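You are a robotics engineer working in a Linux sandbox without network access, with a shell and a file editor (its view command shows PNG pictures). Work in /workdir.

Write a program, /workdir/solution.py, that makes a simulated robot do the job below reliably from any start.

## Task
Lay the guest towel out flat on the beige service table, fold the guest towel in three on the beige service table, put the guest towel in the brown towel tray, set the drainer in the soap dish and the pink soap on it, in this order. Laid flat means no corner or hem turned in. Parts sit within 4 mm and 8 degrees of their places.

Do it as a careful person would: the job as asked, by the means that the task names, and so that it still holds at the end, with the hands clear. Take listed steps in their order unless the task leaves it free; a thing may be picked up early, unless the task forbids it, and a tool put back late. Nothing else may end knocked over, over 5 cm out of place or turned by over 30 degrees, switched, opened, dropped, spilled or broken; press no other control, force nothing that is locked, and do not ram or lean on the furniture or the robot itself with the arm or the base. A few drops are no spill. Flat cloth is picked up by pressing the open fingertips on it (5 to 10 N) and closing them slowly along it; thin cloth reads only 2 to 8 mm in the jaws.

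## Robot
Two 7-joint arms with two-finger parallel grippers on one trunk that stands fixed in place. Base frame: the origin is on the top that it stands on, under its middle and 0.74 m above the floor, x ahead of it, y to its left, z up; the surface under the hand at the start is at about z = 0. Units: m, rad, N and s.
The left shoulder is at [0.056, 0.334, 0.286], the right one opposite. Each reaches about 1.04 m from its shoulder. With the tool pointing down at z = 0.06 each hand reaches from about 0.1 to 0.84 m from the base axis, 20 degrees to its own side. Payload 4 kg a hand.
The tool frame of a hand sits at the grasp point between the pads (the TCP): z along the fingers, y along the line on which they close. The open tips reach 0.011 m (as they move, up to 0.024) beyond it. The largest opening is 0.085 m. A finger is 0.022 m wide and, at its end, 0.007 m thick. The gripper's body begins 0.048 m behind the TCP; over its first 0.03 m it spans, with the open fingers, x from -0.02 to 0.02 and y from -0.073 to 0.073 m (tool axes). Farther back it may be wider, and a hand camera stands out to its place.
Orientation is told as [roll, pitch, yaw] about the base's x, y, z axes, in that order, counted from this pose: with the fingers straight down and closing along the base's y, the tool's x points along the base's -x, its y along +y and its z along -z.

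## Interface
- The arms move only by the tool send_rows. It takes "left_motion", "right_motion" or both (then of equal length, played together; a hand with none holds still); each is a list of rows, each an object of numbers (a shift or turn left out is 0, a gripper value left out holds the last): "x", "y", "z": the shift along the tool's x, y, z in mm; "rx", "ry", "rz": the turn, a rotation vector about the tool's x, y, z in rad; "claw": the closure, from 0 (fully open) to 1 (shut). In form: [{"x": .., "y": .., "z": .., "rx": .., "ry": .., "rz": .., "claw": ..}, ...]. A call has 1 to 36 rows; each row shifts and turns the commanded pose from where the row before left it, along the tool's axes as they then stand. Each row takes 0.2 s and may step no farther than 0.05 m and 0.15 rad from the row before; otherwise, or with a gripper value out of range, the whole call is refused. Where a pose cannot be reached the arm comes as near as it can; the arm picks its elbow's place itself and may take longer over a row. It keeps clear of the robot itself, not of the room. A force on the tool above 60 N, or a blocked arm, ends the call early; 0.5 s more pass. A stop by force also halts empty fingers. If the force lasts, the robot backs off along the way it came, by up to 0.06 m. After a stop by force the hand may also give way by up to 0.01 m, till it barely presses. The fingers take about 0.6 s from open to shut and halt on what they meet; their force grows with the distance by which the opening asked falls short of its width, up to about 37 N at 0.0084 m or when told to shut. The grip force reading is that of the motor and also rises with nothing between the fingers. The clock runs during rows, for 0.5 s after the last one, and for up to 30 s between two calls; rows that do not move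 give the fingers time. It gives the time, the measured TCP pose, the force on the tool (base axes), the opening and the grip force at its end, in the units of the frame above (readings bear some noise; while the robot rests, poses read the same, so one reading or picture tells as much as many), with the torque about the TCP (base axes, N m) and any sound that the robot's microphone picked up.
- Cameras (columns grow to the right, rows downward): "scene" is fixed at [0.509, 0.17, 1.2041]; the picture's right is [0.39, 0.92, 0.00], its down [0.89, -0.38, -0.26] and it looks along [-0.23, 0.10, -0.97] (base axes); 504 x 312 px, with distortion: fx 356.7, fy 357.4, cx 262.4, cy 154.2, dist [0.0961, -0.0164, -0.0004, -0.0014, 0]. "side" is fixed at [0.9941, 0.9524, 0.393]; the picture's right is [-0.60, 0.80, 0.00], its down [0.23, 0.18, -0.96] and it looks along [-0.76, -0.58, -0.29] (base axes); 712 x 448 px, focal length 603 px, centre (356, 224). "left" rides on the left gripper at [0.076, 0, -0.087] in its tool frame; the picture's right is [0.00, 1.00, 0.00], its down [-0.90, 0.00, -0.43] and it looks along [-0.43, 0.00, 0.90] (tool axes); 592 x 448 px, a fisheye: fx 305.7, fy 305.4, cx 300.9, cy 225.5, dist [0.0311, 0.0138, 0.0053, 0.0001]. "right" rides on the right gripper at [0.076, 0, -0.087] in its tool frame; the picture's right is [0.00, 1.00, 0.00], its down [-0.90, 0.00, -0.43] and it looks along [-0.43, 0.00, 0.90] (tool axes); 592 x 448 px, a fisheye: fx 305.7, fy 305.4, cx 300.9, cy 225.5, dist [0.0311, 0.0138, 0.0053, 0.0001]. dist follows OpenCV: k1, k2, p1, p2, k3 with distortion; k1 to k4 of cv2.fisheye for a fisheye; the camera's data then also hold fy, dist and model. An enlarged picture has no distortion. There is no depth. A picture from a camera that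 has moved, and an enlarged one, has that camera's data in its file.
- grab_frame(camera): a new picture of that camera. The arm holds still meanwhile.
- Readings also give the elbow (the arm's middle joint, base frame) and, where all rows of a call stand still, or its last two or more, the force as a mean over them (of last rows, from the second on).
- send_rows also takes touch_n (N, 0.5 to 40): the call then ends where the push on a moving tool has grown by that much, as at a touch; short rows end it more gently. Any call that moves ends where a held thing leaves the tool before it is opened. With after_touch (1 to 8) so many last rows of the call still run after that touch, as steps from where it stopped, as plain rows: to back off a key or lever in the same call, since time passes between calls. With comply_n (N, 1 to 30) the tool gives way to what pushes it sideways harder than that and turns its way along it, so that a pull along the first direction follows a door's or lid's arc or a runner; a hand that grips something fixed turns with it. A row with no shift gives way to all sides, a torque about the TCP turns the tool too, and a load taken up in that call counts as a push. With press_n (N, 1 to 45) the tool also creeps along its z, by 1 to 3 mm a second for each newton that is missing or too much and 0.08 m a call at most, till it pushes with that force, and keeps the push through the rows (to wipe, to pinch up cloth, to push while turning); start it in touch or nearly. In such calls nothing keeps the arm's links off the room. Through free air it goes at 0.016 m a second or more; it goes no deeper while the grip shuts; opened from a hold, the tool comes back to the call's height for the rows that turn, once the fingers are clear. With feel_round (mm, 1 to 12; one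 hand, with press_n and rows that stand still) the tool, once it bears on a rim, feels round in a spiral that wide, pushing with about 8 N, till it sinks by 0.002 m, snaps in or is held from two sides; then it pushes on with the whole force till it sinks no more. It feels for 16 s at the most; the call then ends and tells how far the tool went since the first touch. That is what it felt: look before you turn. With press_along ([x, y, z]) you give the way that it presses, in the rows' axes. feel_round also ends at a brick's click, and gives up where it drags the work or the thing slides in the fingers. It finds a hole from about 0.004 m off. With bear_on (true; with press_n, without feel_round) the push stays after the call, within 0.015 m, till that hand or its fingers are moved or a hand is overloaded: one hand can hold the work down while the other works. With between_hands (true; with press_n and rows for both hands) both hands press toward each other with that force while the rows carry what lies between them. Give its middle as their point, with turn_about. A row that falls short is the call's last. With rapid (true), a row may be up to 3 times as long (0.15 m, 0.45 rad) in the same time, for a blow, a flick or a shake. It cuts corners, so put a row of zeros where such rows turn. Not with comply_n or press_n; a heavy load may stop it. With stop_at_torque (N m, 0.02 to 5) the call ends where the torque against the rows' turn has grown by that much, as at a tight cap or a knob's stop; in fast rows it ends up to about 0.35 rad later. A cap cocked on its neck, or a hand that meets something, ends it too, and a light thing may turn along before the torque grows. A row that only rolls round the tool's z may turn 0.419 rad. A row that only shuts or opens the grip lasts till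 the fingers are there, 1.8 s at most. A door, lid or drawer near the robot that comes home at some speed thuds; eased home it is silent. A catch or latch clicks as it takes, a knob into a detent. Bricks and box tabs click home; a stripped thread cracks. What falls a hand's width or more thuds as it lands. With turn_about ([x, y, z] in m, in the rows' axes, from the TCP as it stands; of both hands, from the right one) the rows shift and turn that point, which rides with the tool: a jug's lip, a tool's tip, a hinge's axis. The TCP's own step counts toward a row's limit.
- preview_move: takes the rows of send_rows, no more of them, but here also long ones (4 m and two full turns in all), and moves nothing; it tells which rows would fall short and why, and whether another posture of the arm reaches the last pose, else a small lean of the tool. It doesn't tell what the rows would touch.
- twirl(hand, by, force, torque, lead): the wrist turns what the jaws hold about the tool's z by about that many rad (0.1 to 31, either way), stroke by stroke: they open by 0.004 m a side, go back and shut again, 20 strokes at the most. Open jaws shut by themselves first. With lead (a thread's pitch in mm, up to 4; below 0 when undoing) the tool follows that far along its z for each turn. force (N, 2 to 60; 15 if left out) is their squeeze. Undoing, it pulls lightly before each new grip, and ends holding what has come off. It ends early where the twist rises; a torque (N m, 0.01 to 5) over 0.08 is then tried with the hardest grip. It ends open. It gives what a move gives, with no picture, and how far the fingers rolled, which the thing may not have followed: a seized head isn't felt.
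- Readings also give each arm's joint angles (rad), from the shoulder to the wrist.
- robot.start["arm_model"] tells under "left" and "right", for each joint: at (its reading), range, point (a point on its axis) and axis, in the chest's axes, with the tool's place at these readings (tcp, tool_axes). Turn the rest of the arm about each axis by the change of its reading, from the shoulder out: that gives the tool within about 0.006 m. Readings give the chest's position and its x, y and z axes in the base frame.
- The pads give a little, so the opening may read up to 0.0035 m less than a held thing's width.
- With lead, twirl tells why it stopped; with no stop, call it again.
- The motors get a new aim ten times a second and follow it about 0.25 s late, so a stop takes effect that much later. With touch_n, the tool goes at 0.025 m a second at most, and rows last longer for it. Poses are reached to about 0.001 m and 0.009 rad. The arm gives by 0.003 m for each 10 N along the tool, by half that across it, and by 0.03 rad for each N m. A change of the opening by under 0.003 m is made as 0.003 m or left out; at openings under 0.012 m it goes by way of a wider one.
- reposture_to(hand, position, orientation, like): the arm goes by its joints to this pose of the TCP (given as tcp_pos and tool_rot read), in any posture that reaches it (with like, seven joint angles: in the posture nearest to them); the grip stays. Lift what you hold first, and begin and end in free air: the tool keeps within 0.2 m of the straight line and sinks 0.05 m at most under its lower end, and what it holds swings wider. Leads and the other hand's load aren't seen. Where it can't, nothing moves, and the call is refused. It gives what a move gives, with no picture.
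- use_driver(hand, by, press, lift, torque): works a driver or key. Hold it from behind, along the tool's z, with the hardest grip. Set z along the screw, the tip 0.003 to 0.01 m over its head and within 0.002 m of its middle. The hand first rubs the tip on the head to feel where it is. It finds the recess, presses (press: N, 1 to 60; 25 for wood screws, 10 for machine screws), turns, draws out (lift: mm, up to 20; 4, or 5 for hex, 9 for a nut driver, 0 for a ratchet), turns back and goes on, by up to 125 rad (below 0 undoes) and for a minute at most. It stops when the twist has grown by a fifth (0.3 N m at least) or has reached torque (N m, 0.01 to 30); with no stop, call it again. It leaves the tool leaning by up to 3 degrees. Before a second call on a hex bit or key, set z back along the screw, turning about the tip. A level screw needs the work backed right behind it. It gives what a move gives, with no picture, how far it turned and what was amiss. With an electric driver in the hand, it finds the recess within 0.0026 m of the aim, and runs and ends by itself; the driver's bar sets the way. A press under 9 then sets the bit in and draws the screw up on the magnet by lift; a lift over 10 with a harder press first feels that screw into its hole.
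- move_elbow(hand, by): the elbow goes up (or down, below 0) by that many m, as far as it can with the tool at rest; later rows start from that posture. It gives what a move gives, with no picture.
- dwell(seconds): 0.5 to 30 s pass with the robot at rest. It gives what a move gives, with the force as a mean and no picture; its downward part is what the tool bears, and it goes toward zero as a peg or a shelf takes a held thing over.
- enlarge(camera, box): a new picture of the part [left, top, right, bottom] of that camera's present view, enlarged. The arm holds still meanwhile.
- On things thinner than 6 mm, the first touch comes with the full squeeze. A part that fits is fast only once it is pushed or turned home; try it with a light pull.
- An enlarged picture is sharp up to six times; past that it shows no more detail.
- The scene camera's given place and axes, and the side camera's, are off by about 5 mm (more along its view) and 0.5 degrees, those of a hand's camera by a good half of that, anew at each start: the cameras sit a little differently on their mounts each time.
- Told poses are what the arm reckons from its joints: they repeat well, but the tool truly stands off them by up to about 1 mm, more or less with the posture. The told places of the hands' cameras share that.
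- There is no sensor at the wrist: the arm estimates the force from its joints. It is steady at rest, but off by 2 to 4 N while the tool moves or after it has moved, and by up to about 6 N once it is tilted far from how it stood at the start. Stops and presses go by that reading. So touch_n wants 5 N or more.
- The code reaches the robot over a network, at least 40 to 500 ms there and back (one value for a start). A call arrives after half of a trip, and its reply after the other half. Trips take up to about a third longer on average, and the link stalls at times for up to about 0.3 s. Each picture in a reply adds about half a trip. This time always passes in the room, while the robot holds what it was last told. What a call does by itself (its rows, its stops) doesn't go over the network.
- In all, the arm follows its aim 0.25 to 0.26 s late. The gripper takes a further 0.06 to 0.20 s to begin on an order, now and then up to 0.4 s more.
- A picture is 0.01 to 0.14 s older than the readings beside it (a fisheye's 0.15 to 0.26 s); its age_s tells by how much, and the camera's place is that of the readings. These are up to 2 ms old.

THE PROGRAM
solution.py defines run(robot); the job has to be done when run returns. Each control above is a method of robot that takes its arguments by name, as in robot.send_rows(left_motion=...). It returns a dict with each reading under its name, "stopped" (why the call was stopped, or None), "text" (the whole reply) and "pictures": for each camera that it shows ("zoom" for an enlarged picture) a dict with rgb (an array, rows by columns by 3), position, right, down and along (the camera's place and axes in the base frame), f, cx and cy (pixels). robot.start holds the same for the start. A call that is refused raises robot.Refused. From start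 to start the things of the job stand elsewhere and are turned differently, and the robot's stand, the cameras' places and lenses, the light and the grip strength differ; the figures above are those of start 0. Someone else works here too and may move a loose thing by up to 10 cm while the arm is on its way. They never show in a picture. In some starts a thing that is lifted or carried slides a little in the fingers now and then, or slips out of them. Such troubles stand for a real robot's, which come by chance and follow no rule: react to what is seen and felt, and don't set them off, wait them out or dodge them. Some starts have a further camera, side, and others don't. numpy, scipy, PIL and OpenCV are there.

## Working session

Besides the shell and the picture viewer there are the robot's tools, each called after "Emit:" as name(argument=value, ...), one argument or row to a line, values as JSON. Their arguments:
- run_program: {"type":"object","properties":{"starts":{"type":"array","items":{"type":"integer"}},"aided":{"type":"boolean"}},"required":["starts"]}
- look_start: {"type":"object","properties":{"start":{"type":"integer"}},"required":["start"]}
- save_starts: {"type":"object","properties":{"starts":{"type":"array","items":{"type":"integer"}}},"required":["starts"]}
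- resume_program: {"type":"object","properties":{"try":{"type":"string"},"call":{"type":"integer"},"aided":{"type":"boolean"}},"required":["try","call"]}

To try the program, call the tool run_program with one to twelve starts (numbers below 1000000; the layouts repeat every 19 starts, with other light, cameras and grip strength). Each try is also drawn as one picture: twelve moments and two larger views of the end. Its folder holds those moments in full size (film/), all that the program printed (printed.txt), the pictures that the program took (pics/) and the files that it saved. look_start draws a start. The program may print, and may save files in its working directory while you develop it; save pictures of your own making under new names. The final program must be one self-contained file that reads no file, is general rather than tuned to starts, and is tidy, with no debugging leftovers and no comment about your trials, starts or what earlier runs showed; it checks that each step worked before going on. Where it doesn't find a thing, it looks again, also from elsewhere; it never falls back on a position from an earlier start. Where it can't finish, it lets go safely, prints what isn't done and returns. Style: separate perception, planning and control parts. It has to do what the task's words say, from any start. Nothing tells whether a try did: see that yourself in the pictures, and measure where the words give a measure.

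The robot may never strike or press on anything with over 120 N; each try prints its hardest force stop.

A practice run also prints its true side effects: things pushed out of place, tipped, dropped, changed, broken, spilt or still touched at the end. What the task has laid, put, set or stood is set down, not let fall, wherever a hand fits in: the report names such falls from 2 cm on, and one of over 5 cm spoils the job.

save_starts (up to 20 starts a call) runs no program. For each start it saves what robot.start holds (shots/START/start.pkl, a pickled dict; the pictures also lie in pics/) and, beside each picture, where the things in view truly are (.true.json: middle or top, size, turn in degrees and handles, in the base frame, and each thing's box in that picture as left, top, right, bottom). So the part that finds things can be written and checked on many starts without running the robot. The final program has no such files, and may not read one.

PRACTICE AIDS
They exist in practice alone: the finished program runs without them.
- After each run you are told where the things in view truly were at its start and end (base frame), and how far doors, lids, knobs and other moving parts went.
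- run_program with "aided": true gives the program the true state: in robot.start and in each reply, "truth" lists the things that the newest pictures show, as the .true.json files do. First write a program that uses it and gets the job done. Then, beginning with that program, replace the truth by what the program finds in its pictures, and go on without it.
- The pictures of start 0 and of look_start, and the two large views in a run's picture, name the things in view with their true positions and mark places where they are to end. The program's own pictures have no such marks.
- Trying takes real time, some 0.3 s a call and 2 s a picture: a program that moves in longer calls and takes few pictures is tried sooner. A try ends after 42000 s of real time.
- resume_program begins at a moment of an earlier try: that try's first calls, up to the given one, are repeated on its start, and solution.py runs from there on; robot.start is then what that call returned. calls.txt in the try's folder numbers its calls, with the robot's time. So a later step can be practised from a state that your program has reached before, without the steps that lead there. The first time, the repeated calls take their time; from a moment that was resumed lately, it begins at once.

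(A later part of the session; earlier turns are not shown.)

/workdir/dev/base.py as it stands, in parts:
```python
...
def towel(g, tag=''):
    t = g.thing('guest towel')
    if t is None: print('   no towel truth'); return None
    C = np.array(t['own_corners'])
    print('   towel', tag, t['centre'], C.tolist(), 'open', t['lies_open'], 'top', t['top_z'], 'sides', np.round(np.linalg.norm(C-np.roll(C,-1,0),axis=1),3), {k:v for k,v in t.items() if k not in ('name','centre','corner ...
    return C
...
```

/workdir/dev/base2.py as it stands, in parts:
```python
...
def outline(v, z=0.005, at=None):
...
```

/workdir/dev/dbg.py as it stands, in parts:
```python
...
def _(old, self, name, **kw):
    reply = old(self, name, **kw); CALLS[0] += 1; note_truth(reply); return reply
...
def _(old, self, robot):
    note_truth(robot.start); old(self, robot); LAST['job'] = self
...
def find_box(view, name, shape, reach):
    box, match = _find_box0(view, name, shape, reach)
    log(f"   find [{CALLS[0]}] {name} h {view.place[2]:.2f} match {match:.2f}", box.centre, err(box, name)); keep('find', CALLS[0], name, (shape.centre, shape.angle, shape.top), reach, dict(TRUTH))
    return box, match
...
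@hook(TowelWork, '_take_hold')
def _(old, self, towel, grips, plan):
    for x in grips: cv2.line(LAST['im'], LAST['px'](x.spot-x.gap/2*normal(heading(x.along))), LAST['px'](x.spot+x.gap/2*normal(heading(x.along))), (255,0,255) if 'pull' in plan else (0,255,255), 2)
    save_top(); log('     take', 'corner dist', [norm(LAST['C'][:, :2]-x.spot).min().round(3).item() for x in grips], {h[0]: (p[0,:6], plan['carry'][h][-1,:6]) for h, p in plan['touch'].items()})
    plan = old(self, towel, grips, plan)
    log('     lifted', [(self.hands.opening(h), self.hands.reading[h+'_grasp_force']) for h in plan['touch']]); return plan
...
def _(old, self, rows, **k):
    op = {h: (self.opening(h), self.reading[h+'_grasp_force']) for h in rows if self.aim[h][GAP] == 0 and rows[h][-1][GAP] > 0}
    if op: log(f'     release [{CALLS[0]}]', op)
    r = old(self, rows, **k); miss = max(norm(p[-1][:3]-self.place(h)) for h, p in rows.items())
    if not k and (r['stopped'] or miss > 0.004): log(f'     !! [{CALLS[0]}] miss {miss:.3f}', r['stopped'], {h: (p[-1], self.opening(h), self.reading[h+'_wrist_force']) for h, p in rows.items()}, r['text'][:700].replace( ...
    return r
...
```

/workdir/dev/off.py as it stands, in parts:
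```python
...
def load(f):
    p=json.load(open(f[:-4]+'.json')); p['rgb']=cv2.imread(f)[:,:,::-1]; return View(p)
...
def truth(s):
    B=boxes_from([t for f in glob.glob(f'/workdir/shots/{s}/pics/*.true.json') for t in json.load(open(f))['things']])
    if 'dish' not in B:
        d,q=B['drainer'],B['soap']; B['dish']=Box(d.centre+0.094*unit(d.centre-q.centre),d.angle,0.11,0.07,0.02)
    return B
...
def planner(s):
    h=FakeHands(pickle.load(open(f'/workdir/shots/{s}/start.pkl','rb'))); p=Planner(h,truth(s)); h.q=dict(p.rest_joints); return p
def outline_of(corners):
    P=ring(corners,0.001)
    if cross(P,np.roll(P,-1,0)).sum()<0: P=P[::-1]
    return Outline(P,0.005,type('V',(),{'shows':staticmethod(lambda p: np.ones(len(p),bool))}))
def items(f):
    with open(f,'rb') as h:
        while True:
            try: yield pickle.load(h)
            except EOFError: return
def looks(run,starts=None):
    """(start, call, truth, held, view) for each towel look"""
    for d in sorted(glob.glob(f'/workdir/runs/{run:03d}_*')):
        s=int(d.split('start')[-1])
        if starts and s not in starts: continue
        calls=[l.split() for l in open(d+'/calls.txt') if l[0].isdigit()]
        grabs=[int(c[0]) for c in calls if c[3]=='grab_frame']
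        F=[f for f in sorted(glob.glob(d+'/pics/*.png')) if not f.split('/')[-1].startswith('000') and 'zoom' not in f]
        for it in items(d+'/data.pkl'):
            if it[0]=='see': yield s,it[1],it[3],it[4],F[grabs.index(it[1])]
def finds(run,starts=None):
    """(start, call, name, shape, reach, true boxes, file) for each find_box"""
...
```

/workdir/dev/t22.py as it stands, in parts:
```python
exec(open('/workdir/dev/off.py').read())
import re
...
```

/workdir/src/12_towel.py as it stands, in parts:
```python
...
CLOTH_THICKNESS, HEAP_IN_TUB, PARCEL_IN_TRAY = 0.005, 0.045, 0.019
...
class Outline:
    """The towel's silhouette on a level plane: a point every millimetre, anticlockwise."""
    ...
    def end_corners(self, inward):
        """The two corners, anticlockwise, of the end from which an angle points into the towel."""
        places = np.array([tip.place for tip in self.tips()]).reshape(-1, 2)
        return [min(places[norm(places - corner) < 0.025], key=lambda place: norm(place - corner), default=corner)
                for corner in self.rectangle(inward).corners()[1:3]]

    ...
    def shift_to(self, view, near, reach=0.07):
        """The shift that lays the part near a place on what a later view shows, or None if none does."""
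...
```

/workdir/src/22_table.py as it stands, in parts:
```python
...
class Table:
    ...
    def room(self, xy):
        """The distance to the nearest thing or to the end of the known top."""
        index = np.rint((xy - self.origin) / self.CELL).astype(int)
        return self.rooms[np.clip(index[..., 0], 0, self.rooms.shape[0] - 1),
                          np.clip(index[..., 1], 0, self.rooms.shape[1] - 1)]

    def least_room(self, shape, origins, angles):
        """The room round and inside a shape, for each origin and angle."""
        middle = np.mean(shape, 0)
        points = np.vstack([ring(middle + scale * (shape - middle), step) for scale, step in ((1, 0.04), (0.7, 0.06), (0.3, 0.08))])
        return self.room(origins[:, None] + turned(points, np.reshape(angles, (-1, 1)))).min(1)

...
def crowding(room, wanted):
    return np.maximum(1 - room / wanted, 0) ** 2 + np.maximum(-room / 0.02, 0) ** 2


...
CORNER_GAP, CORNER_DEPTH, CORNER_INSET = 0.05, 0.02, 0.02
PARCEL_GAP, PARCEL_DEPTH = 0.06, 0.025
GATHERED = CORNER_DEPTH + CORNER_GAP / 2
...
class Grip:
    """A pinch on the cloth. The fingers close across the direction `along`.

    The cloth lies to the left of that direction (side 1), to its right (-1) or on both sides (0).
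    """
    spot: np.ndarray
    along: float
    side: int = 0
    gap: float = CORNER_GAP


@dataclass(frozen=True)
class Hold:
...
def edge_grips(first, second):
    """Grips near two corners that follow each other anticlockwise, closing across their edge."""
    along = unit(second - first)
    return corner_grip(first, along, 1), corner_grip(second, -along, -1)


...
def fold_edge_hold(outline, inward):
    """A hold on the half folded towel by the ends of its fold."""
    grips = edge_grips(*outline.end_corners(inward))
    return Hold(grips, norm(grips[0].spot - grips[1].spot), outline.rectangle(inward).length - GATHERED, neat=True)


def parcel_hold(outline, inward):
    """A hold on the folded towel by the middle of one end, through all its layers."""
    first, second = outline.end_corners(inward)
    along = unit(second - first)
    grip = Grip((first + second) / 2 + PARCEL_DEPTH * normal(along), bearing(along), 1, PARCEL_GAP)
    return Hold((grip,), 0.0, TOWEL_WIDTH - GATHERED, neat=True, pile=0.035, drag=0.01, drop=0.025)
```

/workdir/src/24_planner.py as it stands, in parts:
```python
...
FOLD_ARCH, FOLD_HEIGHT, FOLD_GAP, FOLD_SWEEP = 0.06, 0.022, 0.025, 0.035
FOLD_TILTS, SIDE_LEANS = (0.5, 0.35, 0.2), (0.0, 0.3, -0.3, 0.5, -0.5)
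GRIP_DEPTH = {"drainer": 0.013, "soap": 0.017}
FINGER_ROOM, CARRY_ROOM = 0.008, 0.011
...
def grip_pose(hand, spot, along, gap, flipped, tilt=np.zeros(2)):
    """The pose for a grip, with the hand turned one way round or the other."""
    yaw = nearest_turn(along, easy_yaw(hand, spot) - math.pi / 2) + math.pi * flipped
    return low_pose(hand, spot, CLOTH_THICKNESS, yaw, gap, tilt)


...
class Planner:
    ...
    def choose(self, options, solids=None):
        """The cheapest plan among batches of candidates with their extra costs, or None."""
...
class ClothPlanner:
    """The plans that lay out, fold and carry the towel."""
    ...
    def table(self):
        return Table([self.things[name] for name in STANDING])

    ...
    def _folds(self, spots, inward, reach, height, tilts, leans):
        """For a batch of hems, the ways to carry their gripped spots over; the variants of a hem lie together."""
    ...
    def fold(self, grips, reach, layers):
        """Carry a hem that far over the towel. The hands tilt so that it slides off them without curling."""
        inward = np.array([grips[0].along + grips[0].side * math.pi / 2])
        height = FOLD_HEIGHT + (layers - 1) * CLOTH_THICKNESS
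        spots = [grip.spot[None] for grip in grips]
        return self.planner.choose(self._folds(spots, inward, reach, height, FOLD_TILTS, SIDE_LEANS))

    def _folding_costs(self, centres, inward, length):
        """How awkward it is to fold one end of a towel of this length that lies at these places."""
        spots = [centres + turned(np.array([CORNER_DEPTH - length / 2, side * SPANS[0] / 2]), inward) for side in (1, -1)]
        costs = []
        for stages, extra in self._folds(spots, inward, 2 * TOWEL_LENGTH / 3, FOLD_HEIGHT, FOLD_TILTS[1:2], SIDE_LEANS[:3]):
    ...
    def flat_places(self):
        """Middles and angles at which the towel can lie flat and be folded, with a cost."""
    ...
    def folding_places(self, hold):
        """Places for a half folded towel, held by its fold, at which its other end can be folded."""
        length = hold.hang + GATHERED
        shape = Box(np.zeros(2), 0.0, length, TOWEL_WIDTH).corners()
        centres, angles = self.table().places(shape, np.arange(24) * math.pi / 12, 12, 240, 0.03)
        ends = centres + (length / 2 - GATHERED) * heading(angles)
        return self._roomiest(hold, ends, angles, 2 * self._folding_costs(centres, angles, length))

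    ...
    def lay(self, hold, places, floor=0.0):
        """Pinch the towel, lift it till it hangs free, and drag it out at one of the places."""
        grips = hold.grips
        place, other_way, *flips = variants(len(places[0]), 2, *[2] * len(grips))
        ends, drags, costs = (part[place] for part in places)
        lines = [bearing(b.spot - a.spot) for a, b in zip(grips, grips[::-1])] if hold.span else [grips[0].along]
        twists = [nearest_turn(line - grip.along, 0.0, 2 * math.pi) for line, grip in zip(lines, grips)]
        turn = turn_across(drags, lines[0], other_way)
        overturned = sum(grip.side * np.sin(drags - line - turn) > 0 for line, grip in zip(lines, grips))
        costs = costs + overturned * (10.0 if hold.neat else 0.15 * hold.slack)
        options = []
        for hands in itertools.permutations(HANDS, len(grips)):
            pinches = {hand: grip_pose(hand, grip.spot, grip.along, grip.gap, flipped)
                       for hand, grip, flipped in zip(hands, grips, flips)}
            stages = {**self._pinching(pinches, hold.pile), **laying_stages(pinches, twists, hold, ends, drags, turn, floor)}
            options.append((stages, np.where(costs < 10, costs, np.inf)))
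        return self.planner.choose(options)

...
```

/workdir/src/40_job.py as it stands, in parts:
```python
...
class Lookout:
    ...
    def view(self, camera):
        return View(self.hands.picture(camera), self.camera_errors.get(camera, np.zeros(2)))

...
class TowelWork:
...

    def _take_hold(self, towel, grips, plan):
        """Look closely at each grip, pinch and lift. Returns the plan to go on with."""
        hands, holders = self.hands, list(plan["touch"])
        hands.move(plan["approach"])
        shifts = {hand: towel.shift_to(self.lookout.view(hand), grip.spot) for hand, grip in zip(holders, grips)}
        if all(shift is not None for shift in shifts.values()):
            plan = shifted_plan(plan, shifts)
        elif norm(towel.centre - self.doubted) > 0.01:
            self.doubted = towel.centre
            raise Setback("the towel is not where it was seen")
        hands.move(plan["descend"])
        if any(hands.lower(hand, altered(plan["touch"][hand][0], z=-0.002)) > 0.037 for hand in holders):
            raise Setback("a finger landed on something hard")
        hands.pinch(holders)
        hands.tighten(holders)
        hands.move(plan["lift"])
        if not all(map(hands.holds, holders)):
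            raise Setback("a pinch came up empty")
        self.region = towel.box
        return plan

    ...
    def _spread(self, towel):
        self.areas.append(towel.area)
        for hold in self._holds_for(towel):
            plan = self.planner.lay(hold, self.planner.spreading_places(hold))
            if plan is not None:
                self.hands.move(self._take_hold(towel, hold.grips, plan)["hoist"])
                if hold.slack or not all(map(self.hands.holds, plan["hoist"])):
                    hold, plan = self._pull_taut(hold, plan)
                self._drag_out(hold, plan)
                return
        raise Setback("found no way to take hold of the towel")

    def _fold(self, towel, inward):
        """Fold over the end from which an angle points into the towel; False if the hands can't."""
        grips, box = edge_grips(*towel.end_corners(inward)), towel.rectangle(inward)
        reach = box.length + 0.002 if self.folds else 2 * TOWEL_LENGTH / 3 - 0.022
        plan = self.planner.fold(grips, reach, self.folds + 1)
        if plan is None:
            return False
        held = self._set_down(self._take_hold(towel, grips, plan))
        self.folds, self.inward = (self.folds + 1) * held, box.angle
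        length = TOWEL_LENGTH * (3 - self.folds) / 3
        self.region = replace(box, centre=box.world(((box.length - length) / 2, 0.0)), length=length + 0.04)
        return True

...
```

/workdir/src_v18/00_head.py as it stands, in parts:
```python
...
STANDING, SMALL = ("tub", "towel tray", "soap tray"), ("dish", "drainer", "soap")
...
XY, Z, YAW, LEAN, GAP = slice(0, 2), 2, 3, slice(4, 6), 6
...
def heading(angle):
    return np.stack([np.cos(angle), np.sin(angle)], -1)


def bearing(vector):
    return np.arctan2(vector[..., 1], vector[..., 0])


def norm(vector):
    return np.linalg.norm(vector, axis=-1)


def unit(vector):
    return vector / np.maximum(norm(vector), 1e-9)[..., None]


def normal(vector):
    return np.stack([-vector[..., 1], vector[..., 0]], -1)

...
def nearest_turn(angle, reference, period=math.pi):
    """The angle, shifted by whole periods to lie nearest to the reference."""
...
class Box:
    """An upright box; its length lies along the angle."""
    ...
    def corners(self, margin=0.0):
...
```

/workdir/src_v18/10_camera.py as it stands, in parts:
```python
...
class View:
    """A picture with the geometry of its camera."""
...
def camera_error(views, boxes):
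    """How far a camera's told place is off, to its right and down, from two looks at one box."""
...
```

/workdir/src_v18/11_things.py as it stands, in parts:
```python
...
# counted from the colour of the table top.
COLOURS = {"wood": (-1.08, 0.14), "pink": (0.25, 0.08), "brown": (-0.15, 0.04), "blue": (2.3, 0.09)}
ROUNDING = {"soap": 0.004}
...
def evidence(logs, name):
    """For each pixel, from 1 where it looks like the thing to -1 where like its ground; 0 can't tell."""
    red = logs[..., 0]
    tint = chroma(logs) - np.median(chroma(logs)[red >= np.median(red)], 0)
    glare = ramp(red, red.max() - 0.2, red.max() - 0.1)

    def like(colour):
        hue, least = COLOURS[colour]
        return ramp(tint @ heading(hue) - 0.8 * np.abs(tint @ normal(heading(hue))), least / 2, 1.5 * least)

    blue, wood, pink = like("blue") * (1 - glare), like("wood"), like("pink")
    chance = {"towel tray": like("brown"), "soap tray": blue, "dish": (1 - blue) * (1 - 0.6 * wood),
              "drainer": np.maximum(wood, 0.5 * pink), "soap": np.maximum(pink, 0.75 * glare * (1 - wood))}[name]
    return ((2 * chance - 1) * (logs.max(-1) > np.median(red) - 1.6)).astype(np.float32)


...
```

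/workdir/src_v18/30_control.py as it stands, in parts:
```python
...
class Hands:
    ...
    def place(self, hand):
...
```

View /workdir/view/m.jpg

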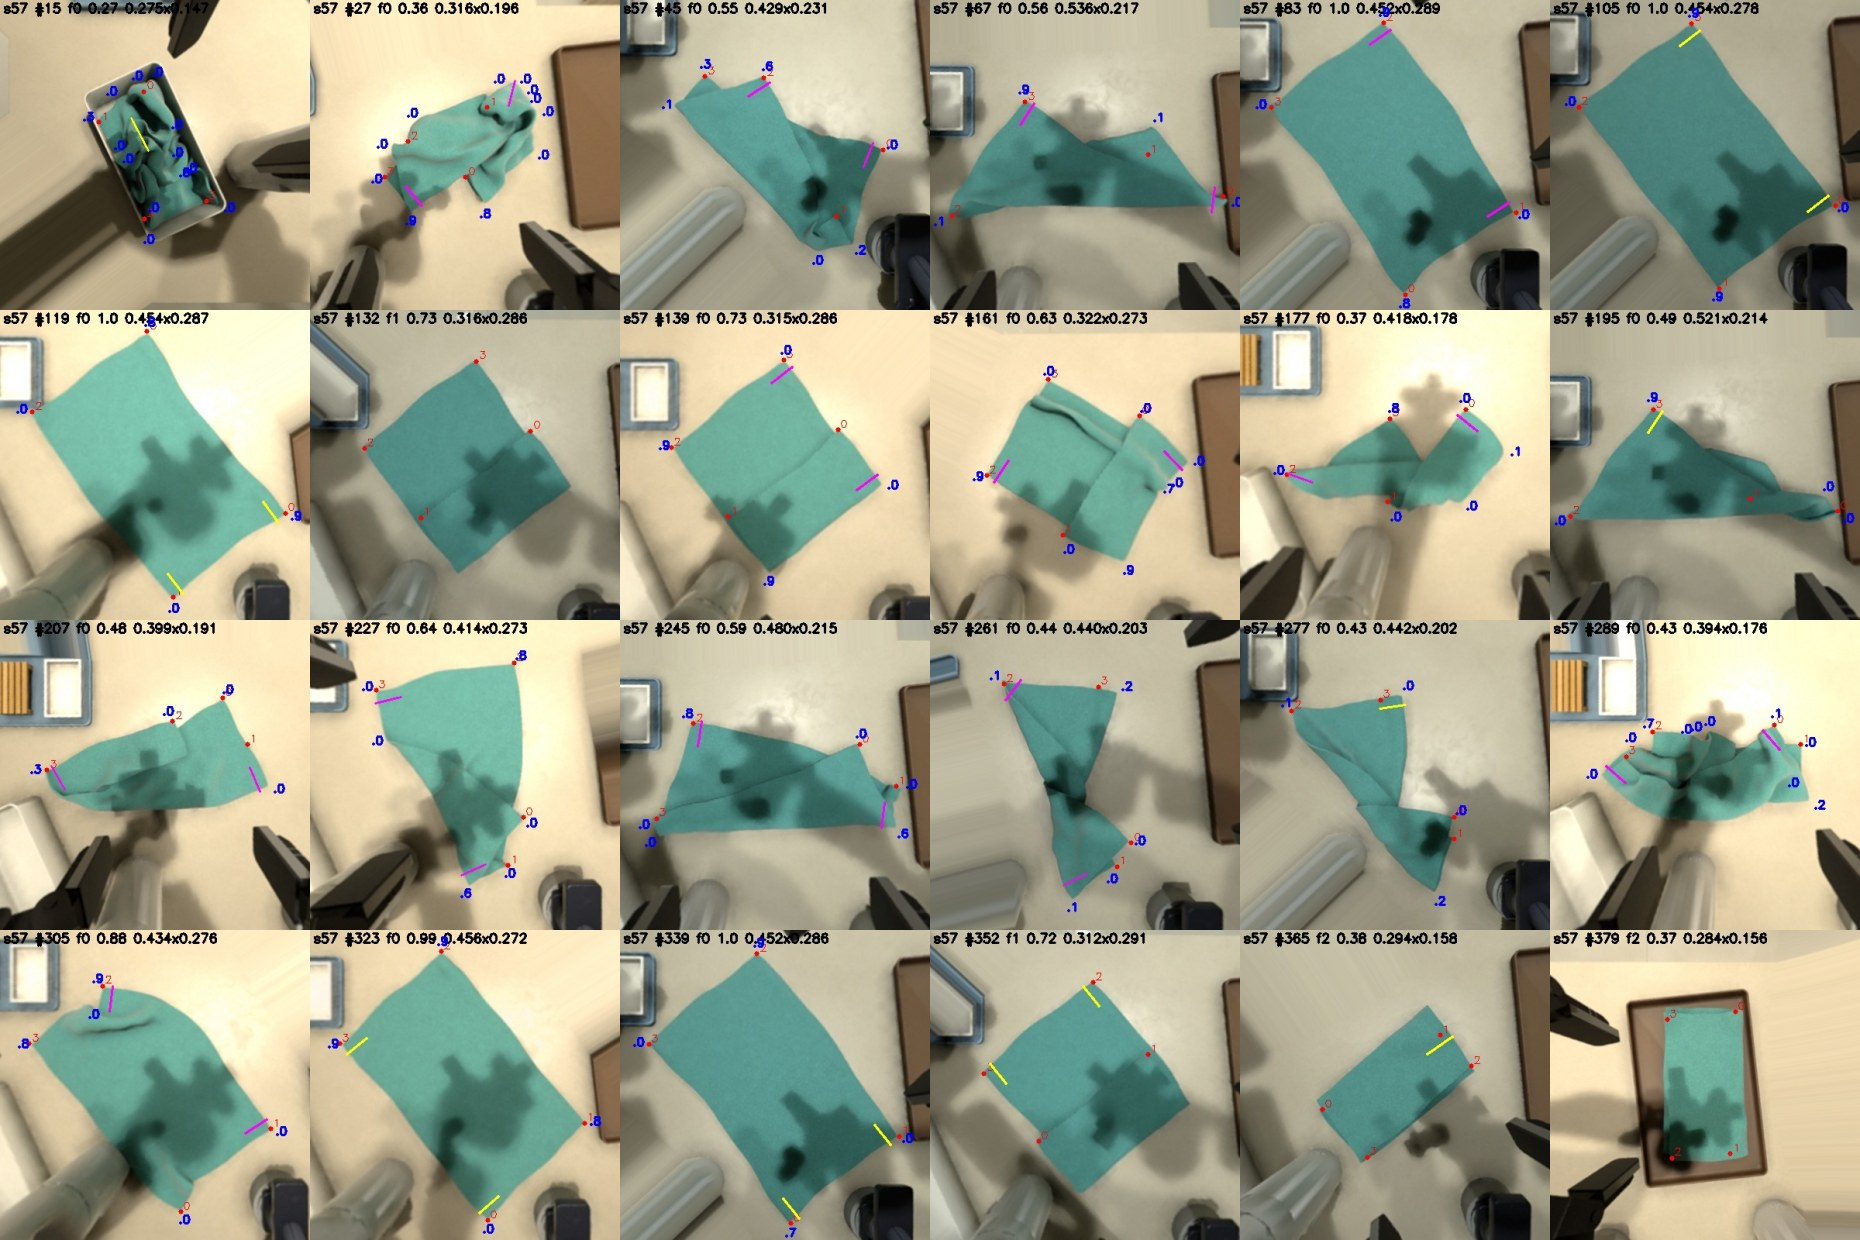

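```bash
cd /workdir && cat > dev/t23.py <<'EOF'
exec(open('/workdir/dev/off.py').read())
d='/workdir/runs/020_start57'
P=planner(0); p=ClothPlanner(P)
sees={i[1]:i for i in items(d+'/data.pkl') if i[0]=='see'}
V=type('V',(),{'shows':staticmethod(lambda p: np.ones(len(p),bool))})
def grips_for(o,inw,inset):
    a,b=o.end_corners(inw); u=unit(b-a); return edge_grips(a+(inset-0.02)*u,b-(inset-0.02)*u)
def show(pl): return None if pl is None else {h[0]:(v[0,[0,1,3,4,5]].round(2).tolist(),pl['carry'][h][-1,4:6].round(2).tolist()) for h,v in pl['touch'].items()}
for c in (83,105,119,132):
    o=Outline(sees[c][5],0.005,V); home=nearest_turn(o.box.angle,bearing(-o.centre)) if c<130 else sees[c][7]+math.pi
    for inw in ((home,home+math.pi) if c<130 else (home,)):
        for inset in (0.02,0.035,0.05):
            g=grips_for(o,inw,inset); t=time.time(); pl=p.fold(g,0.278 if c<130 else 0.312,1)
            print(c,round(inw,2),inset,show(pl),round(time.time()-t,1))
o=Outline(sees[132][5],0.005,V); h=fold_edge_hold(o,sees[132][7]); pl=p.folding_places(h); print(pl[2][:10], pl[0][:5], pl[1][:5]); print(show(p.lay(h,pl)))
EOF
python3 dev/t23.py
```

```text
83 -2.53 0.02 None 0.1
83 -2.53 0.035 None 0.1
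83 -2.53 0.05 None 0.1
83 0.61 0.02 None 0.2
83 0.61 0.035 {'l': ([0.01, 0.17, 2.21, -0.3, 0.4], [-0.7, 0.1]), 'r': ([0.12, 0.01, 2.21, -0.24, 0.32], [-0.7, 0.1])} 0.2
83 0.61 0.05 None 0.2
105 -2.48 0.02 None 0.1
105 -2.48 0.035 None 0.1
105 -2.48 0.05 None 0.1
105 0.66 0.02 {'l': ([0.0, 0.17, 2.19, -0.29, 0.41], [-0.58, -0.04]), 'r': ([0.13, -0.02, 2.19, -0.12, 0.16], [-0.58, -0.04])} 0.2
105 0.66 0.035 None 0.2
105 0.66 0.05 None 0.2
119 -2.49 0.02 None 0.1
119 -2.49 0.035 None 0.1
119 -2.49 0.05 None 0.1
119 0.66 0.02 {'l': ([0.02, 0.16, 2.22, -0.3, 0.4], [-0.7, 0.1]), 'r': ([0.16, -0.02, 2.22, -0.18, 0.24], [-0.7, 0.1])} 0.2
119 0.66 0.035 {'l': ([0.03, 0.15, 2.22, -0.3, 0.4], [-0.7, 0.1]), 'r': ([0.15, -0.01, 2.22, -0.18, 0.24], [-0.7, 0.1])} 0.2
119 0.66 0.05 None 0.2
132 3.8 0.02 None 0.1
132 3.8 0.035 {'r': ([0.46, 0.23, 2.23, -0.31, 0.4], [0.09, 0.7]), 'l': ([0.33, 0.39, 2.23, -0.31, 0.4], [0.09, 0.7])} 0.2
132 3.8 0.05 None 0.1
[0.657 0.839 0.866 0.869 0.915 0.953 1.024 1.095 1.198 1.22 ] [[0.386 0.092]
 [0.404 0.115]
 [0.435 0.152]
 [0.435 0.212]
 [0.374 0.135]] [5.498 5.76  6.021 6.021 5.76 ]
None
```

```bash
cd /workdir && python3 - <<'EOF'
def sub(path, old, new):
    s = open(path).read()
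    assert s.count(old) == 1, (path, old, s.count(old))
    open(path, 'w').write(s.replace(old, new))
P='src/24_planner.py'
sub(P, '''FOLD_TILTS, SIDE_LEANS = (0.5, 0.35, 0.2), (0.0, 0.3, -0.3, 0.5, -0.5)
''', '''FOLD_TILTS, SIDE_LEANS, FURTHER_IN = (0.5, 0.35, 0.2), (0.0, 0.3, -0.3, 0.5, -0.5), (0.0, 0.015)
''')
sub(P, '''        inward = np.array([grips[0].along + grips[0].side * math.pi / 2])
        height = FOLD_HEIGHT + (layers - 1) * CLOTH_THICKNESS
        spots = [grip.spot[None] for grip in grips]
        return self.planner.choose(self._folds(spots, inward, reach, height, FOLD_TILTS, SIDE_LEANS))
''', '''        inward = np.array([grips[0].along + grips[0].side * math.pi / 2])
        height = FOLD_HEIGHT + (layers - 1) * CLOTH_THICKNESS
        options = []
        for insets in itertools.product(FURTHER_IN, repeat=2):
            spots = [(grip.spot + inset * heading(grip.along))[None] for grip, inset in zip(grips, insets)]
            options += [(stages, extra + 150 * sum(insets))
                        for stages, extra in self._folds(spots, inward, reach, height, FOLD_TILTS, SIDE_LEANS)]
        return self.planner.choose(options)
''')
J='src/40_job.py'
sub(J, '''    def _take_hold(self, towel, grips, plan):''', '''    def _take_hold(self, towel, plan):''')
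sub(J, '''        shifts = {hand: towel.shift_to(self.lookout.view(hand), grip.spot) for hand, grip in zip(holders, grips)}
''', '''        shifts = {hand: towel.shift_to(self.lookout.view(hand), plan["touch"][hand][0, XY]) for hand in holders}
''')
s=open(J).read().replace('self._take_hold(towel, hold.grips, plan)','self._take_hold(towel, plan)').replace('self._take_hold(towel, grips, plan)','self._take_hold(towel, plan)')
open(J,'w').write(s)
EOF
cat > dev/t24.py <<'EOF'
exec(open('/workdir/dev/off.py').read())
s=int(sys.argv[1]); P=planner(s); p=ClothPlanner(P); c,a,k=p.flat_places()
shape=Box(np.zeros(2),0,0.45,0.27).corners(); room=p.table().least_room(shape,c,a); order=(0.5*k+crowding(room,0.03)).argsort()
print([(c[i].round(2).tolist(),round(a[i],2),round(k[i],2),round(room[i],3)) for i in order[:6]])
for FURTHER_IN,SIDE_LEANS in (((0.0,),(0.0, 0.3, -0.3, 0.5, -0.5)),((0.0,0.015),(0.0, 0.3, -0.3, 0.5, -0.5)),((0.0,0.015),(0.0, 0.3, -0.3, 0.5, -0.5,0.65,-0.65))):
    rng=np.random.default_rng(0); res=[]
    for n in range(30):
        i=order[0]; box=Box(c[i]+rng.normal(0,0.015,2),a[i]+rng.normal(0,0.05),0.45,0.27); o=outline_of(box.corners()); home=nearest_turn(box.angle,bearing(-box.centre))
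        T=[p.fold(edge_grips(*o.end_corners(x)),0.278,1) is not None for x in (home,home+math.pi)]
        if not any(T): res.append('.'); continue
        inw=home if T[0] else home+math.pi
        half=Box(box.centre+0.065*heading(inw),inw,0.306,0.28); o=outline_of(half.corners())
        if p.fold(edge_grips(*o.end_corners(inw+math.pi)),0.308,2) is not None: res.append('Y'); continue
        h=fold_edge_hold(o,inw); res.append('r' if p.lay(h,p.folding_places(h)) is not None else 'X')
    print(s,FURTHER_IN,len(SIDE_LEANS),''.join(res),flush=True)
EOF
nproc; (timeout 560 python3 dev/t24.py 0 > /tmp/a0.txt &  timeout 560 python3 dev/t24.py 8 > /tmp/a8.txt; wait); cat /tmp/a0.txt /tmp/a8.txt
```

```text
2
[([0.24, 0.2], np.float64(0.79), np.float64(2.41), np.float64(0.019)), ([0.23, 0.19], np.float64(0.65), np.float64(2.68), np.float64(0.015)), ([0.25, 0.17], np.float64(0.52), np.float64(3.74), np.float64(0.02)), ([0.25, 0.18], np.float64(0.39), np.float64(4.17), np.float64(0.022)), ([0.26, 0.17], np.float64(0.26), np.float64(4.26), np.float64(0.022)), ([0.27, 0.11], np.float64(0.26), np.float64(3.95), np.float64(0.013))]
0 (0.0,) 5 YYYYYYYYYYYYY.XXXYYXXYXY.YXYY.
0 (0.0, 0.015) 5 YYYYYYYYYYYYY.XXXYYYXYXY.YXYY.
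0 (0.0, 0.015) 7 YYYYYYYYYYYYY.XXXYYYXYXY.YXYY.
[([0.28, -0.15], np.float64(0.52), np.float64(0.95), np.float64(0.009)), ([0.41, -0.15], np.float64(0.0), np.float64(2.04), np.float64(0.012)), ([0.42, -0.15], np.float64(0.13), np.float64(1.68), np.float64(0.004)), ([0.27, -0.16], np.float64(0.65), np.float64(1.38), np.float64(-0.0)), ([0.37, -0.14], np.float64(0.0), np.float64(3.78), np.float64(0.02)), ([0.33, -0.14], np.float64(0.0), np.float64(3.9), np.float64(0.02))]
8 (0.0,) 5 YYYYXYYYYYYYYYYXYYXYYYYYYYXYXY
8 (0.0, 0.015) 5 YYYYXYYYYYYYYYYXYYYYYYYYYYYYYY
8 (0.0, 0.015) 7 YYYYXYYYYYYYYYYXYYYYYYYYYYYYYY
```

```bash
cd /workdir && cat dev/r6.py; for d in runs/020_*; do grep -A14 "> _stow" $d/log.txt | grep -E "_stow|lower|pinch|tighten|lifted" | sed 's/stopped in row.*got//' | cut -c1-110 | tr '\n' ' ' | sed 's/  */ /g'; echo; done
```

```text
def run(robot):
    job = Job(robot); H = job.hands; job.take_rest_posture()
    A = {'left': np.array([0.108,-0.104,0.005,2.084,0,0,0.05]), 'right': np.array([0.222,-0.307,0.005,2.084,-0.295,0.523,0.05])}
    E = {'left': np.array([0.278,-0.008,0.027,2.084,-0.305,-0.172,0.05]), 'right': np.array([0.392,-0.211,0.027,2.084,-0.305,-0.172,0.05])}
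    def go(p):
        try: H.move(p)
        except Setback as e: log('SETBACK', e)
        log(H.reading['text'][:1500])
    go({h: altered(A[h], z=0.1) for h in HANDS}); go({h: altered(A[h], z=0.01) for h in HANDS})
    way = unit(E['left'][XY]-A['left'][XY]); reach = norm(E['left'][XY]-A['left'][XY])
    C = {h: [low_pose(h, A[h][XY]+way*reach*(1-math.cos(math.pi*s))/2, 0.027*s+0.06*math.sin(math.pi*s), 2.084, 0.05, -s*0.35*way) for s in (0.15,0.3,0.5,0.7,0.85,1.0)] for h in HANDS}
    log(C)
    rows = H._rows(C, 0.041); log(robot.preview_move(**{h+'_motion': list(map(H._row, [H.aim[h], *p], p)) for h, p in rows.items()})['text'])
    for k in range(6):
        go({h: C[h][k] for h in HANDS})
        B = {h: job.planner.arms[h].balls(H.joints(h)[None], np.array([0.05])) for h in HANDS}
        G = ball_gaps(B['left'], BALL_RADII, B['right'], BALL_RADII)[0]; log('arm-arm', G.min(), np.unravel_index(G.argmin(), G.shape))
        for h in HANDS: G = ball_gaps(B[h], BALL_RADII, FIXED_BALLS[:, :3], FIXED_BALLS[:, 3])[0][:HAND_COUNT+5]; log(h, 'fixed', G.min(), np.unravel_index(G.argmin(), G.shape))
    H.picture('scene')
 > _stow [173] lower [179] right 0.0065 [-0.1, -0.6, 2.4] pinch [180] touch z 0.0045 dt 2.3 [(0.009, 0.0081, 23.4)] lifted [(0.007, 21.9)] 
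 > _stow [139] lower [145] left 0.0066 [-0.5, -0.2, 1.8] pinch [146] touch z 0.0046 dt 2.3 [(0.0087, 0.0132, 23.1)] lifted [(0.0116, 20.6)] > _stow [155] lower [161] right 0.0139 [0.1, -0.1, 3.0] pinch [162] touch z 0.0119 dt 2.2 [(0.0167, 0.0068, 18.3)] lifted [(0.006, 16.7)] lower [174] left 0.0105 [-0.6, -0.7, 2.7] lower [175] right 0.0058 [0.2, -0.7, 4.3] > _stow [237] lower [243] right 0.0058 [2.5, -2.4, 3.7] pinch [244] touch z 0.0038 dt 2.8 [(0.0085, 0.0156, 21.3)] lifted [(0.0136, 21.1)] 
 > _stow [103] lower [109] right 0.0059 [0.2, -0.2, 3.5] pinch [110] touch z 0.0039 dt 2.5 [(0.008, 0.0099, 29.4)] lifted [(0.0096, 28.3)] 
 > _stow [87] lower [93] right 0.0066 [-1.2, -0.2, 4.2] pinch [94] touch z 0.0046 dt 2.8 [(0.009, 0.0109, 37.0)] lifted [(0.0109, 36.8)] 
 > _stow [154] lower [160] right 0.0057 [-2.1, -1.6, 3.4] pinch [161] touch z 0.0037 dt 2.6 [(0.0081, 0.01, 23.0)] lifted [(0.0076, 16.3)] 
 > _stow [192] lower [198] right 0.0057 [1.4, -1.9, 4.6] pinch [199] touch z 0.0037 dt 2.2 [(0.0083, 0.0099, 25.9)] lifted [(0.0093, 24.7)] > _stow [208] lower [214] right 0.0095 [2.2, -3.6, 3.8] pinch [215] touch z 0.0075 dt 2.7 [(0.0138, 0.0133, 27.5)] lifted [(0.0119, 27.1)] 
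 > _stow [232] lower [238] right 0.0058 [1.1, 0.5, 4.5] pinch [239] touch z 0.0038 dt 2.5 [(0.0099, 0.0112, 23.6)] lifted [(0.0084, 22.1)] lower [251] right 0.0157 [0.1, -0.1, 4.0] lower [252] left 0.0111 [0.1, 1.0, 2.6] pinch [253] touch z 0.0146 0.0091 dt 6.5 [(0.0164, 0.0073, 15.2), (0.0112, 0.0073, 6.7)] > _stow [312] lower [318] right 0.0063 [0.1, 1.3, 3.7] pinch [319] touch z 0.0043 dt 2.3 [(0.0097, 0.0121, 21.4)] lifted [(0.0088, 23.6)] 
 > _stow [365] lower [371] left 0.0058 [1.2, -0.1, 4.6] pinch [372] touch z 0.0038 dt 6.3 [(0.0086, 0.008, 21.3)] lifted [(0.0076, 19.8)] 
 > _stow [107] lower [113] right 0.0057 [-1.7, -1.2, 2.8] pinch [114] touch z 0.0037 dt 2.3 [(0.0096, 0.0136, 41.9)] lifted [(0.0125, 37.1)] 
 > _stow [109] lower [115] right 0.0052 [1.0, -0.3, 4.2] pinch [116] touch z 0.0032 dt 2.0 [(0.0091, 0.0112, 28.3)] lifted [(0.0087, 22.1)] 
 > _stow [191] lower [197] right 0.0063 [-0.4, -2.0, 2.1] pinch [198] touch z 0.0043 dt 2.0 [(0.0088, 0.0096, 27.9)] lifted [(0.0087, 26.1)] 
 > _stow [149] lower [155] right 0.0060 [-2.3, 0.0, 1.8] pinch [156] touch z 0.004 dt 3.1 [(0.0099, 0.0105, 30.7)] lifted [(0.0088, 26.2)] 
```

```bash
cd /workdir && python3 - <<'EOF'
def sub(path, old, new):
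    s = open(path).read()
    assert s.count(old) == 1, (path, old, s.count(old))
    open(path, 'w').write(s.replace(old, new))
T='src/22_table.py'
sub(T, '''    gap: float = CORNER_GAP

''', '''    gap: float = CORNER_GAP
    tilt: tuple = (0.0, 0.0)

''')
sub(T, 'PARCEL_GAP, PARCEL_DEPTH = 0.06, 0.025', 'PARCEL_GAP, PARCEL_DEPTH, PARCEL_TILT = 0.06, 0.025, 0.15')
sub(T, '''    """A hold on the folded towel by the middle of one end, through all its layers."""
    first, second = outline.end_corners(inward)
    along = unit(second - first)
    grip = Grip((first + second) / 2 + PARCEL_DEPTH * normal(along), bearing(along), 1, PARCEL_GAP)
''', '''    """A hold on the folded towel by the middle of one end, tilted so that the outer finger sweeps up all layers."""
    first, second = outline.end_corners(inward)
    along = unit(second - first)
    grip = Grip((first + second) / 2 + PARCEL_DEPTH * normal(along), bearing(along), 1, PARCEL_GAP, PARCEL_TILT * normal(along))
''')
sub('src/24_planner.py', 'grip_pose(hand, grip.spot, grip.along, grip.gap, flipped)', 'grip_pose(hand, grip.spot, grip.along, grip.gap, flipped, np.array(grip.tilt))')
sub('src/11_things.py', '"blue": (2.3, 0.09)}', '"blue": (2.3, 0.09),\n           "teal": (3.0, 0.15)}')
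sub('src/11_things.py', '{"towel tray": like("brown"), ', '{"towel tray": np.maximum(like("brown"), 0.5 * like("teal")), ')
sub('dev/dbg.py', "def _(old, self, towel, grips, plan):\n", "def _(old, self, towel, plan):\n    grips = [Grip(p[0, XY], p[0, YAW], gap=p[0, GAP]) for p in plan['touch'].values()]\n")
sub('dev/dbg.py', "plan = old(self, towel, grips, plan)", "plan = old(self, towel, plan)")
sub('dev/dbg.py', "miss > 0.004)", "miss > 0.012)")
EOF
python3 dev/t22.py [18,20] | sed 's/.*| tray/tray/' | tr '\n' ';'; echo; cat dev/t18.py
```

```text
tray 0.60 err 0.004;tray 0.62 err 0.006;tray 0.55 err 0.008;tray 0.56 err 0.003;tray 0.76 err 0.009;tray 0.60 err 0.008;tray 0.52 err 0.002;tray 0.60 err 0.002;tray 0.55 err 0.002;tray 0.59 err 0.002;tray 0.57 err 0.006;tray 0.72 err 0.005;tray 0.73 err 0.004;tray 0.51 err 0.008;tray 0.59 err 0.006;tray 0.60 err 0.005;tray 0.74 err 0.003;tray 0.76 err 0.004;tray 0.56 err 0.004;tray 0.67 err 0.001;tray 0.55 err 0.002;tray 0.77 err 0.001;tray 0.78 err 0.007;tray 0.57 err 0.009;tray 0.59 err 0.010;tray 0.80 err 0.002;tray 0.63 err 0.002;tray 0.56 err 0.002;tray 0.63 err 0.009;
exec(open('/workdir/dev/off.py').read())
import collections
if len(sys.argv)>2: exec(open(sys.argv[2]).read())
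E=collections.defaultdict(list); F=collections.defaultdict(list)
for run in eval(sys.argv[1]):
  for it in finds(run): F[run,it[0]].append(it)
for key,L in F.items():
    close=[i for i in L if i[2] in SMALL and load(i[6]).place[2]<0.26 and i[4]>0.021]
    cal=[i for i in close if abs(i[4]-0.03)<1e-6][:2]
    V=[load(i[6]) for i in cal]; e=camera_error(V,[find_box(v,i[2],i[3],i[4])[0] for v,i in zip(V,cal)])
    out=[]
    for s,c,n,shape,reach,T,f in close:
        if c<=cal[1][1]: continue
        p=json.load(open(f[:-4]+'.json')); p['rgb']=cv2.imread(f)[:,:,::-1]; v=View(p,e)
        b,m=find_box(v,n,shape,reach); d=(b.centre-T[n].centre)*1e3; k=n+(' in' if n!='dish' and norm(T[n].centre-T['dish'].centre)<0.02 else '')
        if k=='drainer in' and norm(T['soap'].centre-T['dish'].centre)<0.02: k='drainer under'
        E[k].append((norm(d),abs(math.degrees(nearest_turn(b.angle-T[n].angle,0))),m)); out.append(f'{k[:2]}{k[-2:]} {d[0]:.1f},{d[1]:.1f} s{b.length/SIZES[n][0]:.2f}')
    print(key,' | '.join(out[:9]))
for k,v in E.items(): v=np.array(v); print(k,len(v),'mean',v.mean(0),'max',v.max(0),'min match',v[:,2].min())
```

```bash
cd /workdir && cat > dev/t25.py <<'EOF'
exec(open('/workdir/dev/off.py').read())
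true,false=[],[]
for run in (18,20):
    for s,c,n,shape,reach,T,f in finds(run):
        if n=='towel tray':
            v=load(f); b,m=find_box(v,n,shape,reach); true.append((round(float(m),2),round(float(norm(b.centre-T[n].centre)),3),'scene' if not v.fisheye else 'hand'))
        elif n=='soap tray' and load(f).fisheye:
            v=load(f); b,m=find_box(v,'towel tray',replace(shape,length=0.35,width=0.23,top=0.022),0.25); false.append((round(float(m),2),round(float(norm(b.centre-T['towel tray'].centre)),2)))
for k in ('scene','hand'): print(k,[t[:2] for t in sorted(true) if t[2]==k][:14], max(t[1] for t in true if t[2]==k))
print('false near soap tray',sorted(false)[::-1][:10]); false=[]
for s,c,t,held,f in list(looks(20))[::2]:
    v=load(f); cen=np.array(t['centre'][:2]); T=truth(s%19)['towel tray']
    b,m=find_box(v,'towel tray',Box(cen,0,0.35,0.23,0.022),0.25)
    if norm(b.centre-T.centre)>0.05: false.append((round(float(m),2),round(float(norm(b.centre-T.centre)),2),s,c))
print('false near towel',sorted(false)[::-1][:10])
EOF
timeout 560 python3 dev/t25.py
```

```text
scene [(0.5, 0.012), (0.55, 0.023), (0.56, 0.004), (0.62, 0.013), (0.65, 0.019), (0.66, 0.011), (0.72, 0.011), (0.74, 0.005), (0.78, 0.006), (0.79, 0.01), (0.85, 0.022), (0.89, 0.011), (0.89, 0.019), (0.9, 0.009)] 0.023
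hand [(0.72, 0.003), (0.76, 0.003), (0.77, 0.004), (0.77, 0.005), (0.78, 0.002), (0.78, 0.004), (0.78, 0.007), (0.79, 0.001), (0.79, 0.004), (0.79, 0.004), (0.79, 0.004), (0.79, 0.005), (0.8, 0.002), (0.81, 0.002)] 0.009
false near soap tray [(0.18, 0.55), (0.18, 0.54), (0.17, 0.54), (0.17, 0.54), (0.13, 0.72), (0.13, 0.64), (0.12, 0.71), (0.1, 0.56), (0.09, 0.78), (0.09, 0.53)]
false near towel [(0.41, 0.09, 65, 99), (0.4, 0.3, 56, 264), (0.38, 0.08, 67, 81), (0.37, 0.37, 57, 323), (0.37, 0.37, 56, 200), (0.37, 0.34, 54, 106), (0.37, 0.33, 50, 143), (0.37, 0.31, 51, 77), (0.36, 0.45, 56, 164), (0.36, 0.34, 59, 63)]
```

```bash
cd /workdir && cat > dev/t26.py <<'EOF'
exec(open('/workdir/dev/off.py').read())
import collections
F=collections.defaultdict(list); R=[]
for run in (17,18,20):
  for it in finds(run): F[run,it[0]].append(it)
for key,L in F.items():
    close=[i for i in L if i[2] in SMALL and load(i[6]).place[2]<0.26 and i[4]>0.021]
    cal=[i for i in close if abs(i[4]-0.03)<1e-6][:2]
    if len(cal)<2: continue
    V=[load(i[6]) for i in cal]; e=camera_error(V,[find_box(v,i[2],i[3],i[4])[0] for v,i in zip(V,cal)]); out=[]
    for s,c,n,shape,reach,T,f in close:
        if n!='drainer' or norm(T['drainer'].centre-T['dish'].centre)>0.01: continue
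        p=json.load(open(f[:-4]+'.json')); p['rgb']=cv2.imread(f)[:,:,::-1]; v=View(p,e)
        b,m=find_box(v,'dish',T['dish'],0.12); d=(b.centre-T['dish'].centre)*1e3; b2,_=find_box(v,n,shape,reach); d2=(b2.centre-T[n].centre)*1e3
        R.append((*d,*d2,m,math.degrees(nearest_turn(b.angle-T['dish'].angle,0)))); out.append(f'{d.round(1)} {d2.round(1)} {m:.2f}')
    print(key,' | '.join(out[:2]))
R=np.array(R); print(R.mean(0),R.std(0),R.min(0),R.max(0), 'mean of both', ((R[:,:2]+R[:,2:4])/2).std(0))
EOF
timeout 560 python3 dev/t26.py
```

```text
(17, 0) [0.8 0.1] [-0.6  0.2] 0.59 | [1.6 2.9] [-0.1  0.3] 0.52
(17, 19) [0.5 1.6] [ 0.  -0.6] 0.47 | [0.1 1.2] [-0.8 -1.2] 0.59
(17, 30) [3.5 2.4] [1.  0.4] 0.43 | [3.7 1.8] [ 1.4 -0.3] 0.56
(17, 33) [1.5 2. ] [-0.3 -0.9] 0.52 | [2.1 2. ] [ 0.2 -1.1] 0.54
(17, 35) [ 2.6 -2.9] [-0.6 -4.7] 0.46 | [2.7 2.2] [0.4 0.1] 0.37
(17, 37) [1.5 2.1] [ 0.1 -0.2] 0.51 | [1.4 2.4] [ 0.2 -0.1] 0.61
(17, 5) [3. 1.] [-0. -1.] 0.47 | [0.7 3.1] [-0.  -1.1] 0.36
(17, 8) [2.  2.3] [0.6 0.7] 0.41 | [1.8 2.2] [0.3 0.3] 0.56
(17, 9) [2.7 1.3] [-0.7 -0.3] 0.45 | [2.3 0.7] [-1.1 -1. ] 0.49
(18, 38) [-1.8  1.9] [0.4 0.1] 0.33 | [-1.2  2. ] [ 1.6 -0. ] 0.39
(18, 39) [-3.1  1.9] [-0.2 -0.9] 0.28 | [-2.9  2.5] [ 0.6 -0.5] 0.30
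(18, 41) [-1.8 -0.5] [-1.7 -0.1] 0.60 | [-0.7 -0.9] [ 0.8 -0.4] 0.67
(18, 42) [2.  2.1] [ 0.5 -0.6] 0.41 | [ 0.8 -0.4] [-0.5 -0.6] 0.63
(18, 43) [-0.7 -3. ] [0.3 0.1] 0.40 | [ 1.8 -0.9] [ 0.6 -0.3] 0.65
(18, 44) [1.3 3.3] [-0.1  0.3] 0.43 | [1.4 2.9] [-0.3 -0.1] 0.54
(18, 45) [1.  1.7] [-0.6 -0.5] 0.51 | [1.3 1.9] [-0.2  0.5] 0.61
(18, 46) [1.1 1.2] [ 0.2 -0.7] 0.52 | [1.7 1.4] [ 0.5 -0.5] 0.50
(18, 47) [4.2 2.9] [0.2 1.4] 0.43 | [4.6 1.7] [ 0.8 -0.1] 0.52
(18, 48) [ 0.9 -0.3] [ 0.1 -0.5] 0.64 | [ 0.9 -0. ] [ 0.2 -0.5] 0.63
(18, 49) [ 1.1 -0.5] [ 0.2 -0.6] 0.60 | [ 1.3 -0.5] [ 0.5 -0.9] 0.64
(20, 50) [-0.6  0.2] [0.5 0.2] 0.62 | [1.8 3.2] [ 0.2 -0.2] 0.54
(20, 51) [0.8 1.1] [-0.5 -0.6] 0.53 | [0.4 0.9] [-1.1 -1.3] 0.59
(20, 52) [0.9 0.2] [-0.7 -0.4] 0.57 | [1.5 3. ] [ 0.2 -0.7] 0.50
(20, 53) [1.9 2.9] [ 0.4 -0.2] 0.47 | [1.9 2.7] [ 0.5 -0.4] 0.50
(20, 54) [3.2 1. ] [ 1.9 -0.9] 0.43 | [1.8 0.8] [ 0.8 -1.5] 0.58
(20, 55) [0.8 2.4] [-0.7 -0.5] 0.40 | [-0.2 -0.2] [-1.8 -0.7] 0.64
(20, 56) [0.8 3.3] [-0.3  2. ] 0.52 | [0.4 0. ] [1.4 1.2] 0.68
(20, 57) [ 1.1 -3.7] [ 0.2 -0.9] 0.46 | [ 0.8 -3.4] [ 0.1 -0.4] 0.53
(20, 58) [1.1 1.9] [-0.6 -0.2] 0.50 | [2.1 2. ] [ 0.2 -0.1] 0.61
(20, 59) [-3.5  3.6] [-0.5  0.6] 0.25 | [0.9 1. ] [-0.   0.2] 0.64
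(20, 65) [2.9 3.5] [ 1.2 -0.4] 0.48 | [-3.1  3. ] [-0.2 -0.9] 0.38
(20, 67) [2.1 2.1] [0.5 0.3] 0.48 | [0.8 2. ] [-0.3 -0.2] 0.55
[ 1.123  1.364  0.18  -0.365  0.51   0.159] [1.715 1.565 0.72  0.793 0.098 0.32 ] [-3.458 -3.664 -1.783 -4.667  0.251 -0.882] [4.626 3.605 1.885 1.995 0.678 0.97 ] mean of both [1.016 0.999]
```

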